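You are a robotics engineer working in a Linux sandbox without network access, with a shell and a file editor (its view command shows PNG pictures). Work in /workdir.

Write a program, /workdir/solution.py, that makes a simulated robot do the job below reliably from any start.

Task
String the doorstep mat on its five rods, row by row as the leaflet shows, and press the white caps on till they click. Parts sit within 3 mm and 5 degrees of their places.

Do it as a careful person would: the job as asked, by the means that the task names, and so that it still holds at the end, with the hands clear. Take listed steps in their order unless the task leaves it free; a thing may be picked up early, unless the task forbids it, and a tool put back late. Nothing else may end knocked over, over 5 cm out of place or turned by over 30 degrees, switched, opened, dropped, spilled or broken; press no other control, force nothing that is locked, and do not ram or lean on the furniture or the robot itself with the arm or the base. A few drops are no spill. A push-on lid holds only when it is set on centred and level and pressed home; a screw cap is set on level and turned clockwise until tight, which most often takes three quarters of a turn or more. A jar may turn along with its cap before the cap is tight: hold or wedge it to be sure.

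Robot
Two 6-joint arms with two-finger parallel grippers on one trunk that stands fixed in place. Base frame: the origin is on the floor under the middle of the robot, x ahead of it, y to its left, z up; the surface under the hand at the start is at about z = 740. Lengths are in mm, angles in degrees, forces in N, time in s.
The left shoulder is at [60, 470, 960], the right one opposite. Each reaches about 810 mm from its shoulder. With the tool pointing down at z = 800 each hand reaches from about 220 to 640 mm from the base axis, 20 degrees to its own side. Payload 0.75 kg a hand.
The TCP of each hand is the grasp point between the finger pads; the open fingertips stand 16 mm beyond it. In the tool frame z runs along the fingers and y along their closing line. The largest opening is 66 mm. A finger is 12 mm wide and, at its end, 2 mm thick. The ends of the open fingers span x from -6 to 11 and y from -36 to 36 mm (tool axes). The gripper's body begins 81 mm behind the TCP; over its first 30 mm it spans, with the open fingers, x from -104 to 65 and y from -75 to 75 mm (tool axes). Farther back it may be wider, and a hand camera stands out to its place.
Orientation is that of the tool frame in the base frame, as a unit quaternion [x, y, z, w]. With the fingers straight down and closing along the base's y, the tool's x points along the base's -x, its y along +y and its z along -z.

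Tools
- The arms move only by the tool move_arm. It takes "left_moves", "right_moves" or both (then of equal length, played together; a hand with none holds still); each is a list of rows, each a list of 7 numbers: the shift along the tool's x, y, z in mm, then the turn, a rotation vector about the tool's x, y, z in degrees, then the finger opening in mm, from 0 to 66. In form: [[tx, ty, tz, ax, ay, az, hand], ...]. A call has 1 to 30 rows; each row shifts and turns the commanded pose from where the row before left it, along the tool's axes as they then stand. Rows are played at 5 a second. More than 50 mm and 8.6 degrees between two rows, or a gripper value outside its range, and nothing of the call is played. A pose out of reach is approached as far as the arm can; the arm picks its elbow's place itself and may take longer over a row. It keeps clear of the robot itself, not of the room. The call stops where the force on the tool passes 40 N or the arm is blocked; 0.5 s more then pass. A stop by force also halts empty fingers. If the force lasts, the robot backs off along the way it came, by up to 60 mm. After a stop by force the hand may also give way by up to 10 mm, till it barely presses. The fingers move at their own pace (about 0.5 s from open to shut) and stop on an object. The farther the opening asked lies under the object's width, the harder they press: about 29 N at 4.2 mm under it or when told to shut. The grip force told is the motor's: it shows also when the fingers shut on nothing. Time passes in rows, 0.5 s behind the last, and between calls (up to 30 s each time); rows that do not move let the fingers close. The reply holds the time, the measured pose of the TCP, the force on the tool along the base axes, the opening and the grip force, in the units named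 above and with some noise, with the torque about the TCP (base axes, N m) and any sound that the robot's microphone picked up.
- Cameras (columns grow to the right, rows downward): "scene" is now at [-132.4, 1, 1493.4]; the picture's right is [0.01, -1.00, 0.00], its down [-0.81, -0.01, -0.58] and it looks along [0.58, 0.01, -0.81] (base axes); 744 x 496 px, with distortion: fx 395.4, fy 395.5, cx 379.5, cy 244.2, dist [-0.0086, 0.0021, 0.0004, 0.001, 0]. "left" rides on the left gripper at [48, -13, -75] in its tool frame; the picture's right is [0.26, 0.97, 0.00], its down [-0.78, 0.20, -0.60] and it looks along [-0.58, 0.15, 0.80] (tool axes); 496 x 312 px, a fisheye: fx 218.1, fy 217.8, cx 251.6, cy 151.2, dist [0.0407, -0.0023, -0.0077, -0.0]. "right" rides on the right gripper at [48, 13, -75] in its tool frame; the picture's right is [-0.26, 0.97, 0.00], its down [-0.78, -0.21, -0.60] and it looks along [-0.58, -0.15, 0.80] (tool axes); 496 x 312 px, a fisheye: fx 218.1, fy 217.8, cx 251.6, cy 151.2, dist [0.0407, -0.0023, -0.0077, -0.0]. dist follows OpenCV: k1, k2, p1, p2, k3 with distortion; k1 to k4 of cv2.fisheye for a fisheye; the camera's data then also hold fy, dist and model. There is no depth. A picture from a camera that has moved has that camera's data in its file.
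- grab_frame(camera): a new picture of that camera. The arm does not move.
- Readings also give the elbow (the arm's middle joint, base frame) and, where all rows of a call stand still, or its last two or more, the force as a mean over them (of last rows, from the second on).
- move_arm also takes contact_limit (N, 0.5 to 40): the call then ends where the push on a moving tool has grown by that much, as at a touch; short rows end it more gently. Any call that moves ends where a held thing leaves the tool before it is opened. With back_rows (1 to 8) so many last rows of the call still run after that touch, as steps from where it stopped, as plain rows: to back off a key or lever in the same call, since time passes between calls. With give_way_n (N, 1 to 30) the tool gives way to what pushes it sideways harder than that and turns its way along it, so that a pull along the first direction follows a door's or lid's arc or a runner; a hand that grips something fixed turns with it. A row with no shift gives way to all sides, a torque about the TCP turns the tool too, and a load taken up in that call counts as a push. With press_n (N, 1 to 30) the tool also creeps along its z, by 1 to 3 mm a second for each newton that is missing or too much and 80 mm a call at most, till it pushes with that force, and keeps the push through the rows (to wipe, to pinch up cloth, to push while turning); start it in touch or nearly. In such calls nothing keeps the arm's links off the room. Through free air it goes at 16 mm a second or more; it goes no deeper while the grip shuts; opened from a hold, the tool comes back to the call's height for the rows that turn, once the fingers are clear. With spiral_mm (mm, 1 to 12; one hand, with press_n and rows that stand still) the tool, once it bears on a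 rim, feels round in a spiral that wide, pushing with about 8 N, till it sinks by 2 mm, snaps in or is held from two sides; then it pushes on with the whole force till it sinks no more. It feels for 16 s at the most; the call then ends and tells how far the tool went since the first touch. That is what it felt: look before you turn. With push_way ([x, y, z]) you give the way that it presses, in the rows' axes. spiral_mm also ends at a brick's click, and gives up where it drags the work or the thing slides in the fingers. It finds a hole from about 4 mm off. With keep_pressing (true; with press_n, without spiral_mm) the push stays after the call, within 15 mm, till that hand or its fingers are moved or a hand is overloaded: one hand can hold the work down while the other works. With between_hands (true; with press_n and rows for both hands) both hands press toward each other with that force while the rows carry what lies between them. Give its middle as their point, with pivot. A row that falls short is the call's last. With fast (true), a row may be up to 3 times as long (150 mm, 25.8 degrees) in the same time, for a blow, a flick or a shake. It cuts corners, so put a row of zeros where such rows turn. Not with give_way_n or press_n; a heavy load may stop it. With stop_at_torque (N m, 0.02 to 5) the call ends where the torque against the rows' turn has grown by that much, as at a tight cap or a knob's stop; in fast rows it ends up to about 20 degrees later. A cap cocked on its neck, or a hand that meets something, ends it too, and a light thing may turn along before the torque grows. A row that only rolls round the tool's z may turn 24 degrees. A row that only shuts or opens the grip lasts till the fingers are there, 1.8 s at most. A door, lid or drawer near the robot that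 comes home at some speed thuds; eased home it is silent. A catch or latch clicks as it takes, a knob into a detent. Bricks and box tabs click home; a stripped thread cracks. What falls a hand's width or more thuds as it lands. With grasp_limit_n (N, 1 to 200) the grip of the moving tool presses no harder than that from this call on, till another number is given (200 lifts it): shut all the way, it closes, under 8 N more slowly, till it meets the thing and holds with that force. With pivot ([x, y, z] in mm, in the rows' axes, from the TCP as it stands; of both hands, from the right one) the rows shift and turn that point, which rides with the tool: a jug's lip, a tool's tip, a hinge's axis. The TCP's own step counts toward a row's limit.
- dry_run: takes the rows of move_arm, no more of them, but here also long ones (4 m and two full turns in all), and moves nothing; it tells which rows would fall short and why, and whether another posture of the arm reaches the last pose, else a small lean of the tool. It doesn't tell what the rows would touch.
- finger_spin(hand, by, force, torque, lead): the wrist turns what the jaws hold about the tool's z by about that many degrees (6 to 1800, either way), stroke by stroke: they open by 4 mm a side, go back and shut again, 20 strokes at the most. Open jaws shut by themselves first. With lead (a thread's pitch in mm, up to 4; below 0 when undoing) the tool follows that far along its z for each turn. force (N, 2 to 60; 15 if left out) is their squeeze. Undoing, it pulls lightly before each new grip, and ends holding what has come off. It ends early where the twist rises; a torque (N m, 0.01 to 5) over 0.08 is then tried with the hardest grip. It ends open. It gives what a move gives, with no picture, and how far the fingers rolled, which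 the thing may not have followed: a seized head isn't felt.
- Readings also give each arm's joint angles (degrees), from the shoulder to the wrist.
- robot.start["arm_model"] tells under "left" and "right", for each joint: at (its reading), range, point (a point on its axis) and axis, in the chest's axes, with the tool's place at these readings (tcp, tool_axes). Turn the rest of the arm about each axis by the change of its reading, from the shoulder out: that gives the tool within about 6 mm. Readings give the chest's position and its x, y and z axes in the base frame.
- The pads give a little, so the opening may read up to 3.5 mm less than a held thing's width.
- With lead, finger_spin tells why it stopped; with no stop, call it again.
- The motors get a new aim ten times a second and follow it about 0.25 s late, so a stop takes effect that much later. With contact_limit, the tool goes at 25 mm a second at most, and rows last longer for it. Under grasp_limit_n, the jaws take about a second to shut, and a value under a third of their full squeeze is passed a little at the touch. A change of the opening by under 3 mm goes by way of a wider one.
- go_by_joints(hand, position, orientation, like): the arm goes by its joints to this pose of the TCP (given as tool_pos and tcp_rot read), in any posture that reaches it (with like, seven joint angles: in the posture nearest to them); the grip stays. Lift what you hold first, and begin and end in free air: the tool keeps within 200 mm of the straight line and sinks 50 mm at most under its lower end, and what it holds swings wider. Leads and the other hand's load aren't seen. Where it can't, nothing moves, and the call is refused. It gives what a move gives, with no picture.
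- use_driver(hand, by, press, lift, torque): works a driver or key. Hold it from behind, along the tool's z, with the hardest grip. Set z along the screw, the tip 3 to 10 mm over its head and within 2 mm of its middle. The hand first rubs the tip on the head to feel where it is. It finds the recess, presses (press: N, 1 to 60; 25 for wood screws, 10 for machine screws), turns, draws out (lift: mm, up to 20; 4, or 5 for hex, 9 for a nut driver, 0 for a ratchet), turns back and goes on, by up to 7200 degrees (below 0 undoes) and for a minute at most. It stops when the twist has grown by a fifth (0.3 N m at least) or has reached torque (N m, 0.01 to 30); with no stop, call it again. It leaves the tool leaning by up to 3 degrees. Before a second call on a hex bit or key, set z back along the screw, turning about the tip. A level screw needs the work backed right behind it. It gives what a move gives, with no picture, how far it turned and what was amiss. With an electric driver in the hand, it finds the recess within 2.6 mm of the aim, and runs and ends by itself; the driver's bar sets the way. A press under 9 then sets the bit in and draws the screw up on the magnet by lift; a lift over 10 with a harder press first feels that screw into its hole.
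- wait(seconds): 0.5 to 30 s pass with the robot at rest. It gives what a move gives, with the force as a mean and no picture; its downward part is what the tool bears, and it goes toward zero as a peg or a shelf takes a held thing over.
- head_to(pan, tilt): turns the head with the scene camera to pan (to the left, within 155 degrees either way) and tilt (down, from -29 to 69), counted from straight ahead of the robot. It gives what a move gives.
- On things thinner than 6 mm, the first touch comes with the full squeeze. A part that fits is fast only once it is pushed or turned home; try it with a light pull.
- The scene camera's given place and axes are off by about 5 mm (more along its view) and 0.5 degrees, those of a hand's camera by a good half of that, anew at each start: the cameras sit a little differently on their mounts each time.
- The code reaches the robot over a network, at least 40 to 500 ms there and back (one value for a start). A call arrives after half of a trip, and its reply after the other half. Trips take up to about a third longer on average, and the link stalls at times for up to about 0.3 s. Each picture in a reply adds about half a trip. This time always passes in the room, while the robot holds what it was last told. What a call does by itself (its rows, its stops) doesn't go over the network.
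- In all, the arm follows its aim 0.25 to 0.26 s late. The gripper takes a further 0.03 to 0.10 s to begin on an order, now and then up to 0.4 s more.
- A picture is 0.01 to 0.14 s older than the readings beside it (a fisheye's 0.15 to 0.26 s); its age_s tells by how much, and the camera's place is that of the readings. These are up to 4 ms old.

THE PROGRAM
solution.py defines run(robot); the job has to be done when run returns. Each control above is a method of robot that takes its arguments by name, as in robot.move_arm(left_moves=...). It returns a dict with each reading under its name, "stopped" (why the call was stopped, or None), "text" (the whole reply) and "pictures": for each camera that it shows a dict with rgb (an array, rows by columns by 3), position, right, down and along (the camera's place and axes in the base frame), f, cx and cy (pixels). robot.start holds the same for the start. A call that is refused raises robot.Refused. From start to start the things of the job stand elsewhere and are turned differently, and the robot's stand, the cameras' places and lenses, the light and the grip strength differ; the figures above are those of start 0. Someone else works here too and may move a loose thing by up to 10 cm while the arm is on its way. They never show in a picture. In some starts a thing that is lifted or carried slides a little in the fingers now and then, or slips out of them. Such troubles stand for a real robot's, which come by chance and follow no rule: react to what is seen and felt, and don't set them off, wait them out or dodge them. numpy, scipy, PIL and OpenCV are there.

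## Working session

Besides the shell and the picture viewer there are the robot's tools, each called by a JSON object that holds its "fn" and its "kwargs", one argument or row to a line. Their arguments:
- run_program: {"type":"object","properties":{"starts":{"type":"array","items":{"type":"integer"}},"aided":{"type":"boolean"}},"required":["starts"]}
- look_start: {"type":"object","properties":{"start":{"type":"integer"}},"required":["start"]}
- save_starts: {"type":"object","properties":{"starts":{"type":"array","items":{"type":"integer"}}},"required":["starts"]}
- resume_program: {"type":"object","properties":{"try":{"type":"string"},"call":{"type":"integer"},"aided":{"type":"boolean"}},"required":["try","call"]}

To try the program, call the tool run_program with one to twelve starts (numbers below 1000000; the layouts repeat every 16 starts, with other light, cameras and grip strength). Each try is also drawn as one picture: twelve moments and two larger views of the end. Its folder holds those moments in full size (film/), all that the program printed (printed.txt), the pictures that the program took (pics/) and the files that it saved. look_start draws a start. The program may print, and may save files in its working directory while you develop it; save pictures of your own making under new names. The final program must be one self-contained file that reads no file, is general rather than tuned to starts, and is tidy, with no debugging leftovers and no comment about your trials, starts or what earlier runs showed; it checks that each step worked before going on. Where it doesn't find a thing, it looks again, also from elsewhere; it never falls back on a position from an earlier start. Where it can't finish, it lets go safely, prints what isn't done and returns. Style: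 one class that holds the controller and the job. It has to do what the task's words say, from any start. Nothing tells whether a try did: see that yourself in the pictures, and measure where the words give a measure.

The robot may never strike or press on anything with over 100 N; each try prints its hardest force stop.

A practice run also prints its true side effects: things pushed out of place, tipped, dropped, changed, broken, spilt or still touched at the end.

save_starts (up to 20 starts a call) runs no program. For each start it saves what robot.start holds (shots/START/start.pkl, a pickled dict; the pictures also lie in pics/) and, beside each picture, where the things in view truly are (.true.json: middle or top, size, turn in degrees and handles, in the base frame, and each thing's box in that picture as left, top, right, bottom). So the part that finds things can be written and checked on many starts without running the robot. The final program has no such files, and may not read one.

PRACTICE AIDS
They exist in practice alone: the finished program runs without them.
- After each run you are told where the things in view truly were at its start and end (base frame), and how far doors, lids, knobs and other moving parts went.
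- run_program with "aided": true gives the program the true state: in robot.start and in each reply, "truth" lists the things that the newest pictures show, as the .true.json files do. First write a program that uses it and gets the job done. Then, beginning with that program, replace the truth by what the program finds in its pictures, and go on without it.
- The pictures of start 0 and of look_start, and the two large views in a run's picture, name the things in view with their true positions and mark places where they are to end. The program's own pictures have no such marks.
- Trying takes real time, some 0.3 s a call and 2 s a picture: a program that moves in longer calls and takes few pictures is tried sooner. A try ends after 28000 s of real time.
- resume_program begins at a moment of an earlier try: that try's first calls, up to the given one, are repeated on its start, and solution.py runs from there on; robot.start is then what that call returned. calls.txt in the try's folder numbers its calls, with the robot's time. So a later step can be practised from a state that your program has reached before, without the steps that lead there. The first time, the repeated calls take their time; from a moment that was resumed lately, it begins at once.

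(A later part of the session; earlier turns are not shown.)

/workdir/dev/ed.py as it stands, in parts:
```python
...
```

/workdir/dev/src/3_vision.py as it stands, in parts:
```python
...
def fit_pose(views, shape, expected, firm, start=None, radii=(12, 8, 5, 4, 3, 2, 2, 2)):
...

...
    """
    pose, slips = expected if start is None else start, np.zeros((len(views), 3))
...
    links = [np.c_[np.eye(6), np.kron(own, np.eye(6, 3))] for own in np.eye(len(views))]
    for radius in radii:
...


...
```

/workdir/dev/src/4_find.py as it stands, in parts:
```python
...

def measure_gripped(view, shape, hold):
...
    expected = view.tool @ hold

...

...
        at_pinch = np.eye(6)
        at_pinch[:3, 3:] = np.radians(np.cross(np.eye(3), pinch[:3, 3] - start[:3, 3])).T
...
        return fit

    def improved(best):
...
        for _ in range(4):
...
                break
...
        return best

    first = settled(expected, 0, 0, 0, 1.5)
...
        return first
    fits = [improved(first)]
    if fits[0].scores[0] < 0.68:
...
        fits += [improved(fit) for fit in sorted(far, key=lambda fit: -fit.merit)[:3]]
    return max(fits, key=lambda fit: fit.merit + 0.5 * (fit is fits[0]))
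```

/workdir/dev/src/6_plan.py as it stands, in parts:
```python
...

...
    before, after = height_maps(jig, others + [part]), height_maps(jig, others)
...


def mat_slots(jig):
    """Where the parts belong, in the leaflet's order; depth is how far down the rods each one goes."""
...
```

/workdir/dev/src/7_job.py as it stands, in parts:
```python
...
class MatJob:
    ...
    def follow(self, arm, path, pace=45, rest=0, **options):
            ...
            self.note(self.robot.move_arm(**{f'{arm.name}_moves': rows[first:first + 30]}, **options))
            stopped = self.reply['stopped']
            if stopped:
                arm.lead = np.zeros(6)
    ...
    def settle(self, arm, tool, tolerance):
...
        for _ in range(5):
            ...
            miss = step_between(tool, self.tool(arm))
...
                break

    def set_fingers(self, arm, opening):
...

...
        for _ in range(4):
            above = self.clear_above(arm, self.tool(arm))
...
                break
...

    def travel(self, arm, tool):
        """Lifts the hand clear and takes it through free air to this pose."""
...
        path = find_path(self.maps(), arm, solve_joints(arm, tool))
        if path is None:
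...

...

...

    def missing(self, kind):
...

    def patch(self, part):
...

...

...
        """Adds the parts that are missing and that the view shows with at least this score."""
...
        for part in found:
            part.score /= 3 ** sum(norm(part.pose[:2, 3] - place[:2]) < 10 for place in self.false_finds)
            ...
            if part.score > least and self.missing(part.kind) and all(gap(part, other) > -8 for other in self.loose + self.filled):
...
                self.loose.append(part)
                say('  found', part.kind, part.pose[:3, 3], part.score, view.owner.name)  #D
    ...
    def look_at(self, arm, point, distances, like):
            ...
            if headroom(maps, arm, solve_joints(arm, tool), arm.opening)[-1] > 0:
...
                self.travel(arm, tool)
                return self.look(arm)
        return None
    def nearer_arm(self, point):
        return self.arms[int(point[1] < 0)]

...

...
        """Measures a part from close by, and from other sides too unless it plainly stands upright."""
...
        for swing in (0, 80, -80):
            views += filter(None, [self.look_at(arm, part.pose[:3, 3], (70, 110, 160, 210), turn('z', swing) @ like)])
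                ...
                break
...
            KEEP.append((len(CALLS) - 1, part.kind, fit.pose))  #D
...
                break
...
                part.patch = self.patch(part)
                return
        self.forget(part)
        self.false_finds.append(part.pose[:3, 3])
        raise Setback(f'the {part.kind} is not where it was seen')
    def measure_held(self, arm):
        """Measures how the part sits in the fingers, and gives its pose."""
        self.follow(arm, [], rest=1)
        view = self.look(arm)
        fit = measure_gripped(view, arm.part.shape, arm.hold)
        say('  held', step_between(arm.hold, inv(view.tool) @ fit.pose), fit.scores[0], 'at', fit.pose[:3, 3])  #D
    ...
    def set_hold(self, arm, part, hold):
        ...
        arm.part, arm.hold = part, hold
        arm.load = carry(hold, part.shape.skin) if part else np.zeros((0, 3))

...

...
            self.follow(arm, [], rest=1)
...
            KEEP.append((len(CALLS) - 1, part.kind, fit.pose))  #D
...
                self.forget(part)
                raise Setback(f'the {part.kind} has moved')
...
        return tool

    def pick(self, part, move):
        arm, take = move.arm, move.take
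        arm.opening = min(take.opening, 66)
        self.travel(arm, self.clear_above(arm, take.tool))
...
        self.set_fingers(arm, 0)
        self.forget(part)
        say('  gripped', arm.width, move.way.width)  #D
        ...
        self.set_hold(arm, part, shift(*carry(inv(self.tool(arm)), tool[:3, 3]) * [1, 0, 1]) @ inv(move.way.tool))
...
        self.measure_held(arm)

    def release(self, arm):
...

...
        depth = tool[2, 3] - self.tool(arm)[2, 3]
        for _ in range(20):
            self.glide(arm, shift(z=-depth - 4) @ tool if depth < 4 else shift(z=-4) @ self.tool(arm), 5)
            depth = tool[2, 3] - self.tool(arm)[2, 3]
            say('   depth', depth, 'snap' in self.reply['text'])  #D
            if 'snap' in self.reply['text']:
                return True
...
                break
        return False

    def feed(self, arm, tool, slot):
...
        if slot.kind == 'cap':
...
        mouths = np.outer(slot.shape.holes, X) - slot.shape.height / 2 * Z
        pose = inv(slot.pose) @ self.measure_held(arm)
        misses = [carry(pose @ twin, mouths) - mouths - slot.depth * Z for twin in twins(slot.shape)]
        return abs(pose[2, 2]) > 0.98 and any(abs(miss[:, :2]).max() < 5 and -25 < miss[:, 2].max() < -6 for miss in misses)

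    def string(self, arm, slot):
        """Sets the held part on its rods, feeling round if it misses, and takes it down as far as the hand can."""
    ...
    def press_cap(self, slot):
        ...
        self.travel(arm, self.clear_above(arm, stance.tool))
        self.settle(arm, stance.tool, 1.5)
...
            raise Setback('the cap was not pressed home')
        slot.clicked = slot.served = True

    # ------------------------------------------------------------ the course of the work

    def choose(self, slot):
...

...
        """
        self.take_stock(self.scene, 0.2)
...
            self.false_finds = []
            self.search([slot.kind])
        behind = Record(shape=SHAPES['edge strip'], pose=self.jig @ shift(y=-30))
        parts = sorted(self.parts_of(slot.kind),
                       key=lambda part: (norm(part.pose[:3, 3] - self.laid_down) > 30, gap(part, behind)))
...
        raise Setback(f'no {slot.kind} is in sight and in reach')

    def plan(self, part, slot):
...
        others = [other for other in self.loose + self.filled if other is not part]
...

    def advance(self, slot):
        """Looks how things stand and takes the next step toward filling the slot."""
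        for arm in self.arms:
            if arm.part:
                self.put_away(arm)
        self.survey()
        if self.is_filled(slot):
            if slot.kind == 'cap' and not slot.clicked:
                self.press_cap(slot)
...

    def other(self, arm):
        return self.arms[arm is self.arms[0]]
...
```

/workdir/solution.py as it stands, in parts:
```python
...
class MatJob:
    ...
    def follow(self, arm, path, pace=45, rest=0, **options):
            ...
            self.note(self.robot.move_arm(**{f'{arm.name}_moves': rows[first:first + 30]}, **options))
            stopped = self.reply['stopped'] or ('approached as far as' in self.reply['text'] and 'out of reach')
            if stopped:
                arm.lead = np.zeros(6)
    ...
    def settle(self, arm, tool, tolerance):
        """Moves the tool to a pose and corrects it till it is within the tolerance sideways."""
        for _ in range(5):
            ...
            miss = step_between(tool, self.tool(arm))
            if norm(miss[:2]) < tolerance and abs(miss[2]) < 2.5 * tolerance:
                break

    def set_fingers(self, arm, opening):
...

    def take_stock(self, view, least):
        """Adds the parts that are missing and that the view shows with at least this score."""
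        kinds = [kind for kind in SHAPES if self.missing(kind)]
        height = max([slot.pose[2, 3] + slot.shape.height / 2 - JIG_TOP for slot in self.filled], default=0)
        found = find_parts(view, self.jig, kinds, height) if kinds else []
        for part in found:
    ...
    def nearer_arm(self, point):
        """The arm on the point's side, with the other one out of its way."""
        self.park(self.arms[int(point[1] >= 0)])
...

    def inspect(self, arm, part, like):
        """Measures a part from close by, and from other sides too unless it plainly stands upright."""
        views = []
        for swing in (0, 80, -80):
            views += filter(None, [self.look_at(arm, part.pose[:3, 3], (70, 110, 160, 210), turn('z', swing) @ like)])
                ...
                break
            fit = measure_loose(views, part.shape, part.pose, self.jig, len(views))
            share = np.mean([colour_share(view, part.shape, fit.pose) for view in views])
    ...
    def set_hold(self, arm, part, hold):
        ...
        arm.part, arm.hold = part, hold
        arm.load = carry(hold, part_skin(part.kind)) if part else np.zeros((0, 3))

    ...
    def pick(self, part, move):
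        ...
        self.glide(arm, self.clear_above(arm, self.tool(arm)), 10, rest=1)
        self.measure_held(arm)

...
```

```bash
cd /workdir/dev; python - <<'E'
from ed import edit
edit('3_vision.py',"    slip_firm = 1.5 if len(views) > 1 else 1e4\n","    slip_firm = np.clip(norm(views[0].eye - views[-1].eye) / 100, 0.01, 0.8) ** -2\n",
"Several views may disagree by about a millimetre, so each has a slip of its own.","Views from different places may disagree by up to a millimetre, so each has a slip of its own.")
edit('4_find.py',("def measure_gripped",None),
'''def measure_gripped(view, shape, hold):
    """The pose of a part between the fingers, where it may have sunk or swung from the given hold."""
    pinch = view.tool @ shift(2, 0, 8) @ turn('y', heading(-view.tool[2, [2, 0]]))
    expected = view.tool @ hold

    def slide_of(pose):
        return step_between(np.eye(4), inv(pinch) @ pose @ inv(expected) @ pinch)

    def settled(pose, aside, down, swing, spread=3):
        start = pinch @ shift(aside, 0, down) @ turn('y', swing) @ inv(pinch) @ pose
        between = pinch @ nudge(np.eye(4), slide_of(start) * [1, 0, 1, 0, 1, 0]) @ inv(pinch) @ expected
        at_pinch = np.eye(6)
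        at_pinch[:3, 3:] = np.radians(np.cross(np.eye(3), pinch[:3, 3] - start[:3, 3])).T
        firm = firmness([0.8 if shape.round else spread, 0.7, spread, 0.7, 2 * spread, 0.7], pinch)
        fit = fit_pose([view], shape, between, at_pinch.T @ firm @ at_pinch, start)
        slide = slide_of(fit.pose)
        fit.merit = fit.evidence - np.log1p(norm(slide) ** 2 / 9) / 2 - min(abs(slide[0]), 5) * shape.round
        return fit

    def improved(best):
        sight = carry(inv(pinch), view.eye)[[0, 2]]
        for _ in range(4):
            fits = [settled(best.pose, *near * unit(sight), swing) for near, swing in product((-4, 0, 4), (-5, 0, 5))]
            if max(fit.merit for fit in fits) < best.merit + 0.5:
                break
            best = max(fits, key=lambda fit: fit.merit)
        return best

    first = settled(expected, 0, 0, 0, 1.5)
    if first.scores[0] > 0.55 and norm(slide_of(first.pose)) < 2:
        return first
    fits = [improved(first)]
    if fits[0].scores[0] < 0.68:
        far = [settled(expected, *slide) for slide in product((-6, 0, 6), (-6, 0, 6, 13), range(-32, 33, 8))]
        fits += [improved(fit) for fit in sorted(far, key=lambda fit: -fit.merit)[:3]]
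    return max(fits, key=lambda fit: fit.merit + 0.5 * (fit is fits[0]))
''')
edit('6_plan.py',"def mat_slots(jig):",'''def plan_removal(arms, jig, part, others):
    """A move that takes a part out of the way, to a free spot."""
    before, after = height_maps(jig, others + [part]), height_maps(jig, others)
    spots = free_spots(part.shape, jig, others + [part], 90 * (abs(part.pose[2, 2]) < 0.5))
    moves = [best_move(arms, grasps(part.kind), pick_site(part), rest_site(part.shape, spot.pose, jig), before, after, 10)
             for spot in spots[::3]]
    return min(moves, key=lambda move: move.cost, default=Record(cost=np.inf))


def mat_slots(jig):''')
edit('7_job.py',
"            stopped = self.reply['stopped'] or ('approached as far as' in self.reply['text'] and 'out of reach')\n","            stopped = self.reply['stopped']\n",
"            if norm(miss[:2]) < tolerance and abs(miss[2]) < 2.5 * tolerance:\n                break\n",
"            if arm.push > 10 or norm(miss[:2]) < tolerance and abs(miss[2]) < 2.5 * tolerance:\n                break\n",
'"""Moves the tool to a pose and corrects it till it is within the tolerance sideways."""','"""Moves the tool to a pose and corrects it till it is within the tolerance or touches something."""',
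("        above = self.clear_above(arm, self.tool(arm))\n","        path = find_path"),"        self.lift(arm, 14)\n",
"    def travel(self, arm, tool):",'''    def lift(self, arm, pace):
        for _ in range(4):
            above = self.clear_above(arm, self.tool(arm))
            if above[2, 3] < self.tool(arm)[2, 3] + 8:
                break
            self.glide(arm, above, pace)

    def travel(self, arm, tool):''',
"    def take_stock(self, view, least):",'''    def mat_height(self):
        return max([slot.pose[2, 3] + slot.shape.height / 2 - JIG_TOP for slot in self.filled], default=0)

    def take_stock(self, view, least):''',
("        height = max([slot.pose","        for part in found:"),"        found = find_parts(view, self.jig, kinds, self.mat_height())\n",
("            fit = measure_loose(views, part.shape, part.pose","        self.forget(part)\n        self.false"),
'''            fit = measure_again(views, part, self.jig, self.mat_height())
            say('  inspect', part.kind, fit.pose[:3, 3], step_between(part.pose, fit.pose)[:3], 'up', fit.pose[2, 2], np.array(fit.scores), fit.share)  #D
            KEEP.append((len(CALLS) - 1, part.kind, fit.pose))  #D
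            if fit.share < 0.1 and min(fit.scores) < 0.55:
                break
            if (fit.upright or len(views) > 1) and np.mean(fit.scores) > 0.68 - 0.08 * len(views):
                part.pose, part.patch = fit.pose, self.patch(Record(shape=part.shape, pose=fit.pose))
                return
''',
"part_skin(part.kind)","part.shape.skin",
("    def pick(self","        self.set_fingers(arm, 0)\n        self.forget"),
'''    def close_in(self, arm, part, tool):
        """Brings the open fingers around a part, looking again above it and when they are there."""
        views, pose = [], part.pose
        self.descend(arm, tool, 30)
        for heights in ((14, 0), (0,)):
            self.follow(arm, [], rest=1)
            views.append(self.look(arm))
            fit = fit_pose(views, part.shape, part.pose, firmness([1.5, 1.5, 1, 0.5, 0.5, 2]), pose)
            say('  near', step_between(part.pose, fit.pose), np.array(fit.scores))  #D
            KEEP.append((len(CALLS) - 1, part.kind, fit.pose))  #D
            if min(fit.scores) < 0.3 or norm(step_between(part.pose, fit.pose)) > 8:
                self.forget(part)
                raise Setback(f'the {part.kind} has moved')
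            tool, pose = fit.pose @ inv(pose) @ tool, fit.pose
            for height in heights:
                if norm(step_between(shift(z=height) @ tool, self.tool(arm))[:3]) > 2.5:
                    self.settle(arm, shift(z=height + 0.5) @ tool, 1 + height / 14)
        return tool

    def pick(self, part, move):
        arm, take = move.arm, move.take
        arm.opening = min(take.opening, 66)
        self.travel(arm, self.clear_above(arm, take.tool))
        tool = self.close_in(arm, part, take.tool)
''',
"        self.glide(arm, self.clear_above(arm, self.tool(arm)), 10, rest=1)\n","        self.lift(arm, 10)\n",
"        view = self.look(arm)\n        fit = measure_gripped","        self.follow(arm, [], rest=1)\n        view = self.look(arm)\n        fit = measure_gripped",
"            self.follow(arm, [], rest=1)\n            self.measure_held(arm)\n","            self.measure_held(arm)\n",
("    def feed(self","    def string(self"),
'''    def press(self, arm, tool, is_cap):
        """Creeps down through a pose till it meets resistance or is deep enough; tells whether a cap clicked."""
        depth = tool[2, 3] - self.tool(arm)[2, 3]
        for _ in range(20):
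            self.glide(arm, shift(z=-depth - 4) @ tool if depth < 4 else shift(z=-4) @ self.tool(arm), 5)
            depth = tool[2, 3] - self.tool(arm)[2, 3]
            say('   depth', depth, 'snap' in self.reply['text'])  #D
            if 'snap' in self.reply['text']:
                return True
            if arm.push > (28 if is_cap and depth > 6 else 8) or depth > (18 if is_cap else 12):
                break
        return False

    def feed(self, arm, tool, slot):
        """Lowers the part over the rods' tips, a cap till it clicks; tells whether it went on."""
        slot.clicked = self.press(arm, tool, slot.kind == 'cap')
        if slot.kind == 'cap':
            return slot.clicked
        mouths = np.outer(slot.shape.holes, X) - slot.shape.height / 2 * Z
        pose = inv(slot.pose) @ self.measure_held(arm)
        misses = [carry(pose @ twin, mouths) - mouths - slot.depth * Z for twin in twins(slot.shape)]
        return abs(pose[2, 2]) > 0.98 and any(abs(miss[:, :2]).max() < 5 and -25 < miss[:, 2].max() < -6 for miss in misses)

''',
("        self.settle(arm, stance.tool, 1.5)\n        for _ in range(12)","    # ------------------------------------------------------------ the course"),
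'''        self.settle(arm, stance.tool, 1.5)
        if not self.press(arm, stance.tool, True) and arm.push < 15:
            raise Setback('the cap was not pressed home')
        slot.clicked = slot.served = True

''',
("    def choose(self","    def other(self"),
'''    def choose(self, slot):
        """The part to move next and how to plan for it.

        First comes the part just laid ready, then those that the growing mat would shut in, and
        if none can be gripped, whatever lies close beside them.
        """
        for least in (0.2, 0.06):
            self.take_stock(self.scene, least, SHAPES if least > 0.1 else self.lacking([slot.kind]))
        if self.lacking([slot.kind]):
            self.false_finds = []
            self.search([slot.kind])
        behind = Record(shape=SHAPES['edge strip'], pose=self.jig @ shift(y=-30))
        parts = sorted((part for part in self.loose if part.kind == slot.kind),
                       key=lambda part: (norm(part.pose[:3, 3] - self.laid_down) > 30, gap(part, behind)))
        for part in parts:
            if self.plan(part, slot).cost < np.inf:
                return part, slot
        for part in parts:
            if not part.inspected:
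                return part, slot
            for other in sorted(self.loose, key=lambda other: gap(part, other)):
                if other is not part and gap(part, other) < 70 and self.plan(other, None).cost < np.inf:
                    return other, None
        raise Setback(f'no {slot.kind} is in sight and in reach')

    def plan(self, part, slot):
        """The part's next move toward the slot, or without one, out of the way."""
        others = [other for other in self.loose + self.filled if other is not part]
        part.move = plan_move(self.arms, self.jig, part, slot, others) if slot else plan_removal(self.arms, self.jig, part, others)
        return part.move

    def advance(self, slot):
        """Looks how things stand and takes the next step toward filling the slot."""
        for arm in self.arms:
            if arm.part:
                self.put_away(arm)
        self.survey()
        if self.is_filled(slot):
            if slot.kind == 'cap' and not slot.clicked:
                self.press_cap(slot)
            else:
                self.filled.append(self.open.pop(0))
            return
        part, goal = self.choose(slot)
        self.inspect(part)
        move = self.plan(part, goal)
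        if move.cost == np.inf:
            raise Setback(f'the {part.kind} cannot be gripped as it lies')
        say('PLAN', slot.row, part.kind, part.pose[:3, 3], move.arm.name, move.cost, move.target.purpose, move.way.tool[:3, 3], 'lean', int(np.degrees(np.arccos(-move.take.tool[2, 2]))), int(np.degrees(np.arccos(-move.give.tool[2, 2]))), 'depth', int(move.give.depth), 't', int(self.reply['t']))  #D
        self.park(self.other(move.arm))
        self.pick(part, move)
        if move.target.purpose == 'rods':
            self.string(move.arm, slot)
        else:
            self.set_down(move.arm, move.give)

''',
'''    def inspect(self, arm, part, like):
        """Measures a part from close by, and from other sides too unless it plainly stands upright."""
        views = []
''','''    def inspect(self, part):
        """Measures a part from close by, and from other sides too unless it plainly stands upright."""
        planned, views = part.move.cost < np.inf, []
        arm = part.move.arm if planned else self.nearer_arm(part.pose[:3, 3])
        like = part.move.take.tool if planned else pointing(0, 0)
''',
"part.pose, part.patch = fit.pose, self.patch(Record(shape=part.shape, pose=fit.pose))\n","part.pose, part.inspected = fit.pose, True\n                part.patch = self.patch(part)\n",
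"                part.patch = self.patch(part)\n                self.loose.append","                part.patch, part.inspected = self.patch(part), False\n                self.loose.append",
('''        """The arm on the point's side''',"        return self.arms[int(point[1] < 0)]"),"",
"                self.travel(arm, tool)\n                return self.look(arm)","                self.park(self.other(arm))\n                self.travel(arm, tool)\n                return self.look(arm)",
'''    def take_stock(self, view, least):
        """Adds the parts that are missing and that the view shows with at least this score."""
        kinds = [kind for kind in SHAPES if self.missing(kind)]
        found = find_parts(view, self.jig, kinds, self.mat_height())
''','''    def take_stock(self, view, least, kinds=SHAPES):
        """Adds the parts that are missing and that the view shows with at least this score."""
        found = find_parts(view, self.jig, filter(self.missing, kinds), self.mat_height())
''',
'''        for least in (0.2, 0.06):
            self.take_stock(self.scene, least, SHAPES if least > 0.1 else self.lacking([slot.kind]))
        if self.lacking([slot.kind]):
''','''        self.take_stock(self.scene, 0.2)
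        if not self.parts_of(slot.kind):
            self.take_stock(self.scene, 0.06, [slot.kind])
        if not self.parts_of(slot.kind):
''',
"sorted((part for part in self.loose if part.kind == slot.kind),\n","sorted(self.parts_of(slot.kind),\n",
'''    def missing(self, kind):
        return sum(slot.kind == kind for slot in self.open) > sum(part.kind == kind for part in self.loose)
''','''    def parts_of(self, kind):
        return [part for part in self.loose if part.kind == kind]

    def missing(self, kind):
        return sum(slot.kind == kind for slot in self.open) > len(self.parts_of(kind))
''')
E
export OMP_NUM_THREADS=1; sed -i 's/v=Record(\*\*vars(v)); v.smooth/v=Record(**vars(v)); v.colours=None; v.smooth/; s/x,z,p=rng.uniform(-1,1,3)\*\[6,8,12\]\*(i%3>0)/a,g,p=rng.uniform(-1,1,3)*[1 if sh.round else 4,7,12]*(i%3>0); x,z=-g*v.tool[2,[0,2]]+a*v.tool[2,[2,0]]*[1,-1]/' theld.py; python theld.py 2 | cut -c1-130; python build.py
```

```text
177 median 0.23271946518841324 p90 1.0718742837077222 t 0.4997447803195587
010_start2:671 edge strip 2.3 [ 1.   0.3 -1.4  0.1  0.3  0.4] new 0.67 19 old 0.69 18 [ -2.   3. -10.]
010_start2:772 cap 2.1 [-1.3 -0.2  0.4 -0.  -5.8  0. ] new 0.74 7 old 0.65 5 [ 3.  2. -4.]
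011_start2:444 black link 5.0 [ 3.7 -0.1 -3.6 -0.2 -0.7 -0.1] new 0.63 18 old 0.42 4 [0. 0. 0.]
011_start2:577 spacer 2.1 [-1.3  0.2  0.4  0.  -4.1  0. ] new 0.68 8 old 0.77 11 [-1.  1. -5.]
011_start2:798 cap 2.8 [-0.9 -0.4  3.6  0.   7.6 -0. ] new 0.57 4 old 0.74 7 [-2.  4.  7.]
013_start0:96 black link 5.6 [ 6.6 -0.1  4.1 -0.  11.3 -0.2] new 0.58 13 old 0.60 17 [ 6.  2. 11.]
013_start1:361 black link 6.2 [ -8.5   0.3  -5.3   0.6 -16.6  -0.1] new 0.65 21 old 0.44 6 [0. 0. 0.]
013_start1:608 edge strip 1.8 [ 0.5 -0.4 -0.1  0.4  0.4  0.3] new 0.63 22 old 0.60 20 [6. 2. 2.]
013_start11:128 black link 2.3 [-1.4 -0.   1.5 -0.3 -0.8  0.1] new 0.65 20 old 0.76 31 [-3.  2.  5.]
013_start15:127 black link 2.7 [ 0.9  0.7  4.2  0.1  4.1 -0.8] new 0.71 18 old 0.62 16 [-4.  2. -7.]
013_start6:400 black link 2.9 [ 1.2  0.7  2.5  0.2  4.4 -1. ] new 0.76 25 old 0.64 21 [-1.  6. -3.]
013_start6:679 cap 1.3 [-0.1  0.1 -0.8 -0.   6.8  0. ] new 0.41 2 old 0.51 3 [-1. -1.  6.]
1581 lines
```

```bash
cd /workdir/dev; ls; wc -l src/*.py; cat build.py; cat src/1_head.py src/2_shapes.py
```

```text
base0.py
build.py
cal0.py
cal_009_start33.p
cal_009_start35.p
cal_009_start36.p
cal_009_start37.p
cal_009_start38.p
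cal_009_start39.p
cal_009_start41.p
cal_009_start42.p
cal_009_start43.p
cal_009_start45.p
cal_009_start46.p
cal_009_start47.p
cam.py
design.py
ed.py
exp1.py
exp2.py
exp3.py
exp4.py
fitmodel.py
fric.py
geo.py
geo2.py
kin.py
known0.py
lay.py
lib.py
mini.py
mkheld.py
mkinsp.py
mont.py
ortho.py
rec.py
show.py
src
t.py
tacc.py
tbias.py
tcal.py
thand.py
theld.py
tinsp.py
tk2.py
tkeep.py
tplan.py
tplay.py
tres.py
truepose.py
tseat.py
  155 src/1_head.py
  100 src/2_shapes.py
  228 src/3_vision.py
  258 src/4_find.py
   77 src/5_space.py
  185 src/6_plan.py
  555 src/7_job.py
 1558 total
import glob,sys,re
src=''.join(open(f).read() for f in sorted(glob.glob('/workdir/dev/src/*.py')))
if sys.argv[1:]==['final']: src=''.join(l for l in src.splitlines(True) if not l.rstrip().endswith('#D'))
else: src+=open('/workdir/dev/rec.py').read()+''.join(open('/workdir/dev/'+f).read() for f in sys.argv[1:])
compile(src,'s','exec'); open('/workdir/solution.py','w').write(src); print(len(src.splitlines()),'lines')
"""Strings the doorstep mat on its five rods and presses the caps on.

Lengths are in mm, angles in degrees, poses are 4 x 4 matrices in the base frame.
"""
from contextlib import suppress
from functools import lru_cache
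from itertools import product
from types import SimpleNamespace as Record

import cv2
import numpy as np
from numpy.linalg import inv, norm
from scipy import ndimage
from scipy.linalg import block_diag
from scipy.spatial import ConvexHull
from scipy.spatial.distance import cdist
from scipy.spatial.transform import Rotation

X, Y, Z = np.eye(3)


# ---------------------------------------------------------------- poses

def shift(x=0.0, y=0.0, z=0.0):
    pose = np.eye(4)
    pose[:3, 3] = x, y, z
    return pose


def turn(axis, angle):
    """A turn about the axis 'x', 'y' or 'z'."""
    i, j = {'x': (1, 2), 'y': (2, 0), 'z': (0, 1)}[axis]
    cos, sin = np.cos(np.radians(angle)), np.sin(np.radians(angle))
    pose = np.eye(4)
    pose[i, i], pose[i, j], pose[j, i], pose[j, j] = cos, -sin, sin, cos
    return pose


def nudge(pose, step):
    """The pose shifted by step[:3] and turned on the spot by the rotation vector step[3:]."""
    moved = shift(*(pose[:3, 3] + step[:3]))
    moved[:3, :3] = cv2.Rodrigues(np.radians(step[3:]))[0] @ pose[:3, :3]
    return moved


def step_between(start, end):
    """The step for which nudge(start, step) is end."""
    spin = Rotation.from_matrix(end[:3, :3] @ start[:3, :3].T).as_rotvec(degrees=True)
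    return np.r_[end[:3, 3] - start[:3, 3], spin]


def unlike(poses, other):
    """How differently each of the poses is turned than the other, from 0 to 2.8."""
    return norm(poses[:, :3, :3] - other[:3, :3], axis=(1, 2))


def carry(pose, points):
    return points @ pose[:3, :3].T + pose[:3, 3]


def unit(vectors):
    return vectors / (norm(vectors, axis=-1, keepdims=True) + 1e-12)


def pointing(yaw, lean):
    """The tool pointing down, its tip swung by lean toward the heading yaw, its camera beneath."""
    return turn('z', yaw) @ turn('y', 180 - lean)


# ---------------------------------------------------------------- arms

JOINT_AXES = 'zyyzyz'
JOINT_PLACES = [shift(), shift(), shift(59.55, 0, 300), shift(z=300), shift(), shift(z=199.8)]
JOINT_RANGE = np.array([[-120, -85, 20, -165, 16, -168], [120, 66, 165, 165, 112, 168]])

# What sets an arm's true pose apart from its readings, and how large that usually is: the
# joints' zeros, their sag, the stand of the shoulder and the seat of the hand's camera.
ZERO, SAG, STAND, SEAT = (slice(i, i + 6) for i in (0, 6, 12, 18))
ARM_SPREAD = np.array([2, 1, 1, 4, 4, 4] + [0.01, 0.5, 0.5, 1, 1, 0.01]
                      + [8, 8, 6, 0.8, 0.8, 0.01] + [3, 3, 4, 0.4, 0.4, 0.4])
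HEAD_SPREAD = np.array([8, 8, 8, 0.7, 0.7, 0.7])
NO_ERROR = np.zeros(len(ARM_SPREAD))


def chain(base, joints):
    """The frames behind the six joints; the last is the tool's."""
    frames = []
    for place, axis, angle in zip(JOINT_PLACES, JOINT_AXES, joints):
        base = base @ place @ turn(axis, angle)
        frames.append(base)
    return np.array(frames)


def jacobian(frames, point):
    """The step of a point on the hand for one degree of each joint."""
    axes = frames[range(6), :3, ['xyz'.index(axis) for axis in JOINT_AXES]]
    return np.vstack([np.radians(np.cross(axes, point - frames[:, :3, 3])).T, axes.T])


def joint_errors(joints, error):
    frames = chain(np.eye(4), joints)
    levers = -np.degrees(jacobian(frames, carry(frames[-1], -110 * Z))[2]) / 1000
    return error[ZERO] + error[SAG] * levers


def arm_frames(arm, joints, error):
    return chain(nudge(arm.shoulder, error[STAND]), joints + joint_errors(joints, error))


def true_joints(arm, tools):
    """The true joint angles for one or many tool poses, or as near them as the arm is long."""
    tools = inv(nudge(arm.shoulder, arm.error[STAND])) @ tools
    x, y, z = np.moveaxis(tools[..., :3, 3] - JOINT_PLACES[5][2, 3] * tools[..., :3, 2], -1, 0)
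    upper, fore = norm(JOINT_PLACES[2][:3, 3]), JOINT_PLACES[3][2, 3]
    crook = np.arctan2(JOINT_PLACES[2][0, 3], JOINT_PLACES[2][2, 3])
    bend = np.arccos(np.clip((x * x + y * y + z * z - upper ** 2 - fore ** 2) / (2 * upper * fore), -1, 1))
    waist = np.arctan2(y, x)
    dip = np.arctan2(np.hypot(x, y), z) - np.arctan2(fore * np.sin(bend), upper + fore * np.cos(bend)) + bend
    side = np.stack([-np.sin(waist), np.cos(waist), 0 * waist], -1)
    along = np.stack([np.cos(waist) * np.sin(dip), np.sin(waist) * np.sin(dip), np.cos(dip)], -1)
    wrist = np.stack([np.cross(side, along), side, along], -2) @ tools[..., :3, :3]
    return np.degrees(np.stack([waist, dip - bend - crook, bend + crook,
                                np.arctan2(wrist[..., 1, 2], wrist[..., 0, 2]),
                                np.arccos(np.clip(wrist[..., 2, 2], -1, 1)),
                                np.arctan2(wrist[..., 2, 1], -wrist[..., 2, 0])], -1))


def solve_joints(arm, tool):
    """The joint readings at which the tool truly is at this pose."""
    joints = true_joints(arm, tool)
    return joints - joint_errors(joints - arm.error[ZERO], arm.error)


def strain(arm, tools):
    """How near to its limits the arm comes at one or many tool poses; infinite beyond them."""
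    joints = true_joints(arm, tools) - arm.error[ZERO]
    spare = np.minimum(joints - JOINT_RANGE[0], JOINT_RANGE[1] - joints)
    squeeze = np.maximum(1 - spare / [10, 10, 25, 10, 12, 10], 0)
    return np.where(spare.min(-1) > 0, 6 * (squeeze ** 2).sum(-1), np.inf)


def tool_steps(arm, aims):
    """The tool's steps, each along its own axes, from each of these joint angles to the next."""
    tools = [chain(arm.shoulder, joints)[-1] for joints in aims]
    return np.array([step_between(np.eye(4), inv(start) @ end) for start, end in zip(tools, tools[1:])])


def sharpen(arm, joints, tool):
    """Joint readings refined by the tool pose that was read with them."""
    frames = chain(arm.shoulder, joints)
    weight = 1 / np.array([0.1, 0.1, 0.1, 0.06, 0.06, 0.06])
    slope = jacobian(frames, tool[:3, 3]) * weight[:, None]
    miss = step_between(frames[-1], tool) * weight
    return joints + np.linalg.solve(slope.T @ slope + np.eye(6) / 0.06 ** 2, slope.T @ miss)


# ---------------------------------------------------------------- shapes

def solid(corners):
    """A convex body: its corners and its bounding planes."""
    corners = np.array(corners, float)
    hull = ConvexHull(corners)
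    return Record(corners=corners[hull.vertices], planes=np.unique(hull.equations.round(5), axis=0))


def skin(corners, spacing=7):
    """Points all over the surface of a convex body."""
    corners = np.array(corners, float)
    blends = np.array([(a, b, 60 - a - b) for a in range(61) for b in range(61 - a)]) / 60
    blends = blends[np.argsort(blends.min(1), kind='stable')]
    points = np.vstack([corners, *np.tensordot(blends, corners[ConvexHull(corners).simplices.T], 1)])
    return points[np.unique(np.rint(points / spacing), axis=0, return_index=True)[1]]


def box(xs, ys, zs):
    return list(product(xs, ys, zs))


def ring(length, width, radius, z):
    """A level rectangle with round corners, or a circle."""
    quarters = []
    for quarter, (x, y) in enumerate([(1, 1), (-1, 1), (-1, -1), (1, -1)]):
        angles = np.radians(90 * quarter + np.linspace(0, 90, 7))
        quarters.append(np.c_[x * (length / 2 - radius) + radius * np.cos(angles),
                              y * (width / 2 - radius) + radius * np.sin(angles), np.full(7, z)])
    return np.vstack(quarters)


def part_shape(colour, rings, holes):
    """A part given by its rings from top to bottom, with holes along its x axis."""
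    shape = solid(np.vstack(rings))
    shape.colour, shape.holes, shape.ends = colour, holes, (rings[0], rings[-1])
    shape.length, shape.width, shape.height = np.ptp(shape.corners, axis=0)
    shape.round, shape.skin = shape.length < 30, skin(shape.corners)
    return shape


def bar_shape(colour, length, height, holes):
    levels = [(height / 2, 22), (height / 2 - 2, 23.2), (2 - height / 2, 23.2), (-height / 2, 22)]
    return part_shape(colour, [ring(length, width, 6, z) for z, width in levels], holes)


ROD_PLACES = [160, 80, 0, -80, -160]
HOLE = 7.3
SHAPES = {
    'black link': bar_shape('black', 106, 30, [-40, 40]),
    'red link': bar_shape('red', 106, 30, [-40, 40]),
    'edge strip': bar_shape('green', 346, 22, ROD_PLACES),
    'spacer': part_shape('yellow', [ring(24, 24, 12, z) for z in (15, -15)], [0]),
    'cap': part_shape('white', [ring(2 * r, 2 * r, r, z) for z, r in [(9, 8.6), (4.5, 10), (-7.5, 10), (-9, 9.3)]], [0]),
}

# The jig's frame lies in the middle of the top of the mat edge that carries the rods, x along them.
BOARD_TOP, TABLE_TOP, JIG_TOP = 749.0, 740.0, 779.0
ROD_LENGTH, ROD_RADIUS = 155.0, 3.0
JIG = Record(rim=ring(346, 22, 6, 0))
BOARD = np.array([[-463, -298], [463, 260]])
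TABLE = np.array([[-600, -330], [600, 282]])
RAILS = solid(box((-189, 189), (-38, 38), (-30, -11)))
LEAFLET = solid(box((-212, 212), (-101, -367), [-30]) + box((-212, 212), [-234], [241]))


def inset(area, jig, points):
    """How far the points lie inside an area of the jig's frame."""
    local = carry(inv(jig), points)[..., :2]
    return np.minimum(local - area[0], area[1] - local).min(-1)


def hover(shape, pose, jig, border=0):
    """How high a part floats over the table or the board, of which a border is left out."""
    points = carry(pose, shape.skin)
    return (points[:, 2] - np.where(inset(BOARD, jig, points) > border, BOARD_TOP, TABLE_TOP)).min()


def rested(shape, pose, jig, border=0):
    return shift(z=-hover(shape, pose, jig, border)) @ pose


def fingers(opening):
    """The two fingers in the tool frame."""
    sections = [(16.5, (-5, 9), 3), (-36, (-26, 25), 24), (-50, (-28, 28), 28), (-74, (-20, 20), 28)]
    return [solid([corner for z, xs, thick in sections
                   for corner in box(xs, (side * opening / 2, side * (opening / 2 + thick)), [z])])
            for side in (1, -1)]


def screened(body, eye, points, margin):
    """Which points the body, grown by the margin, hides from the eye."""
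    outside = body.planes[:, :3] @ eye + body.planes[:, 3] - margin
    rate = (points - eye) @ body.planes[:, :3].T + 1e-9
    crossing = -outside / rate
    enters = np.where(rate < 0, crossing, 0).max(-1, initial=0)
    leaves = np.where(rate > 0, crossing, 1).min(-1, initial=1)
    return enters < leaves
```

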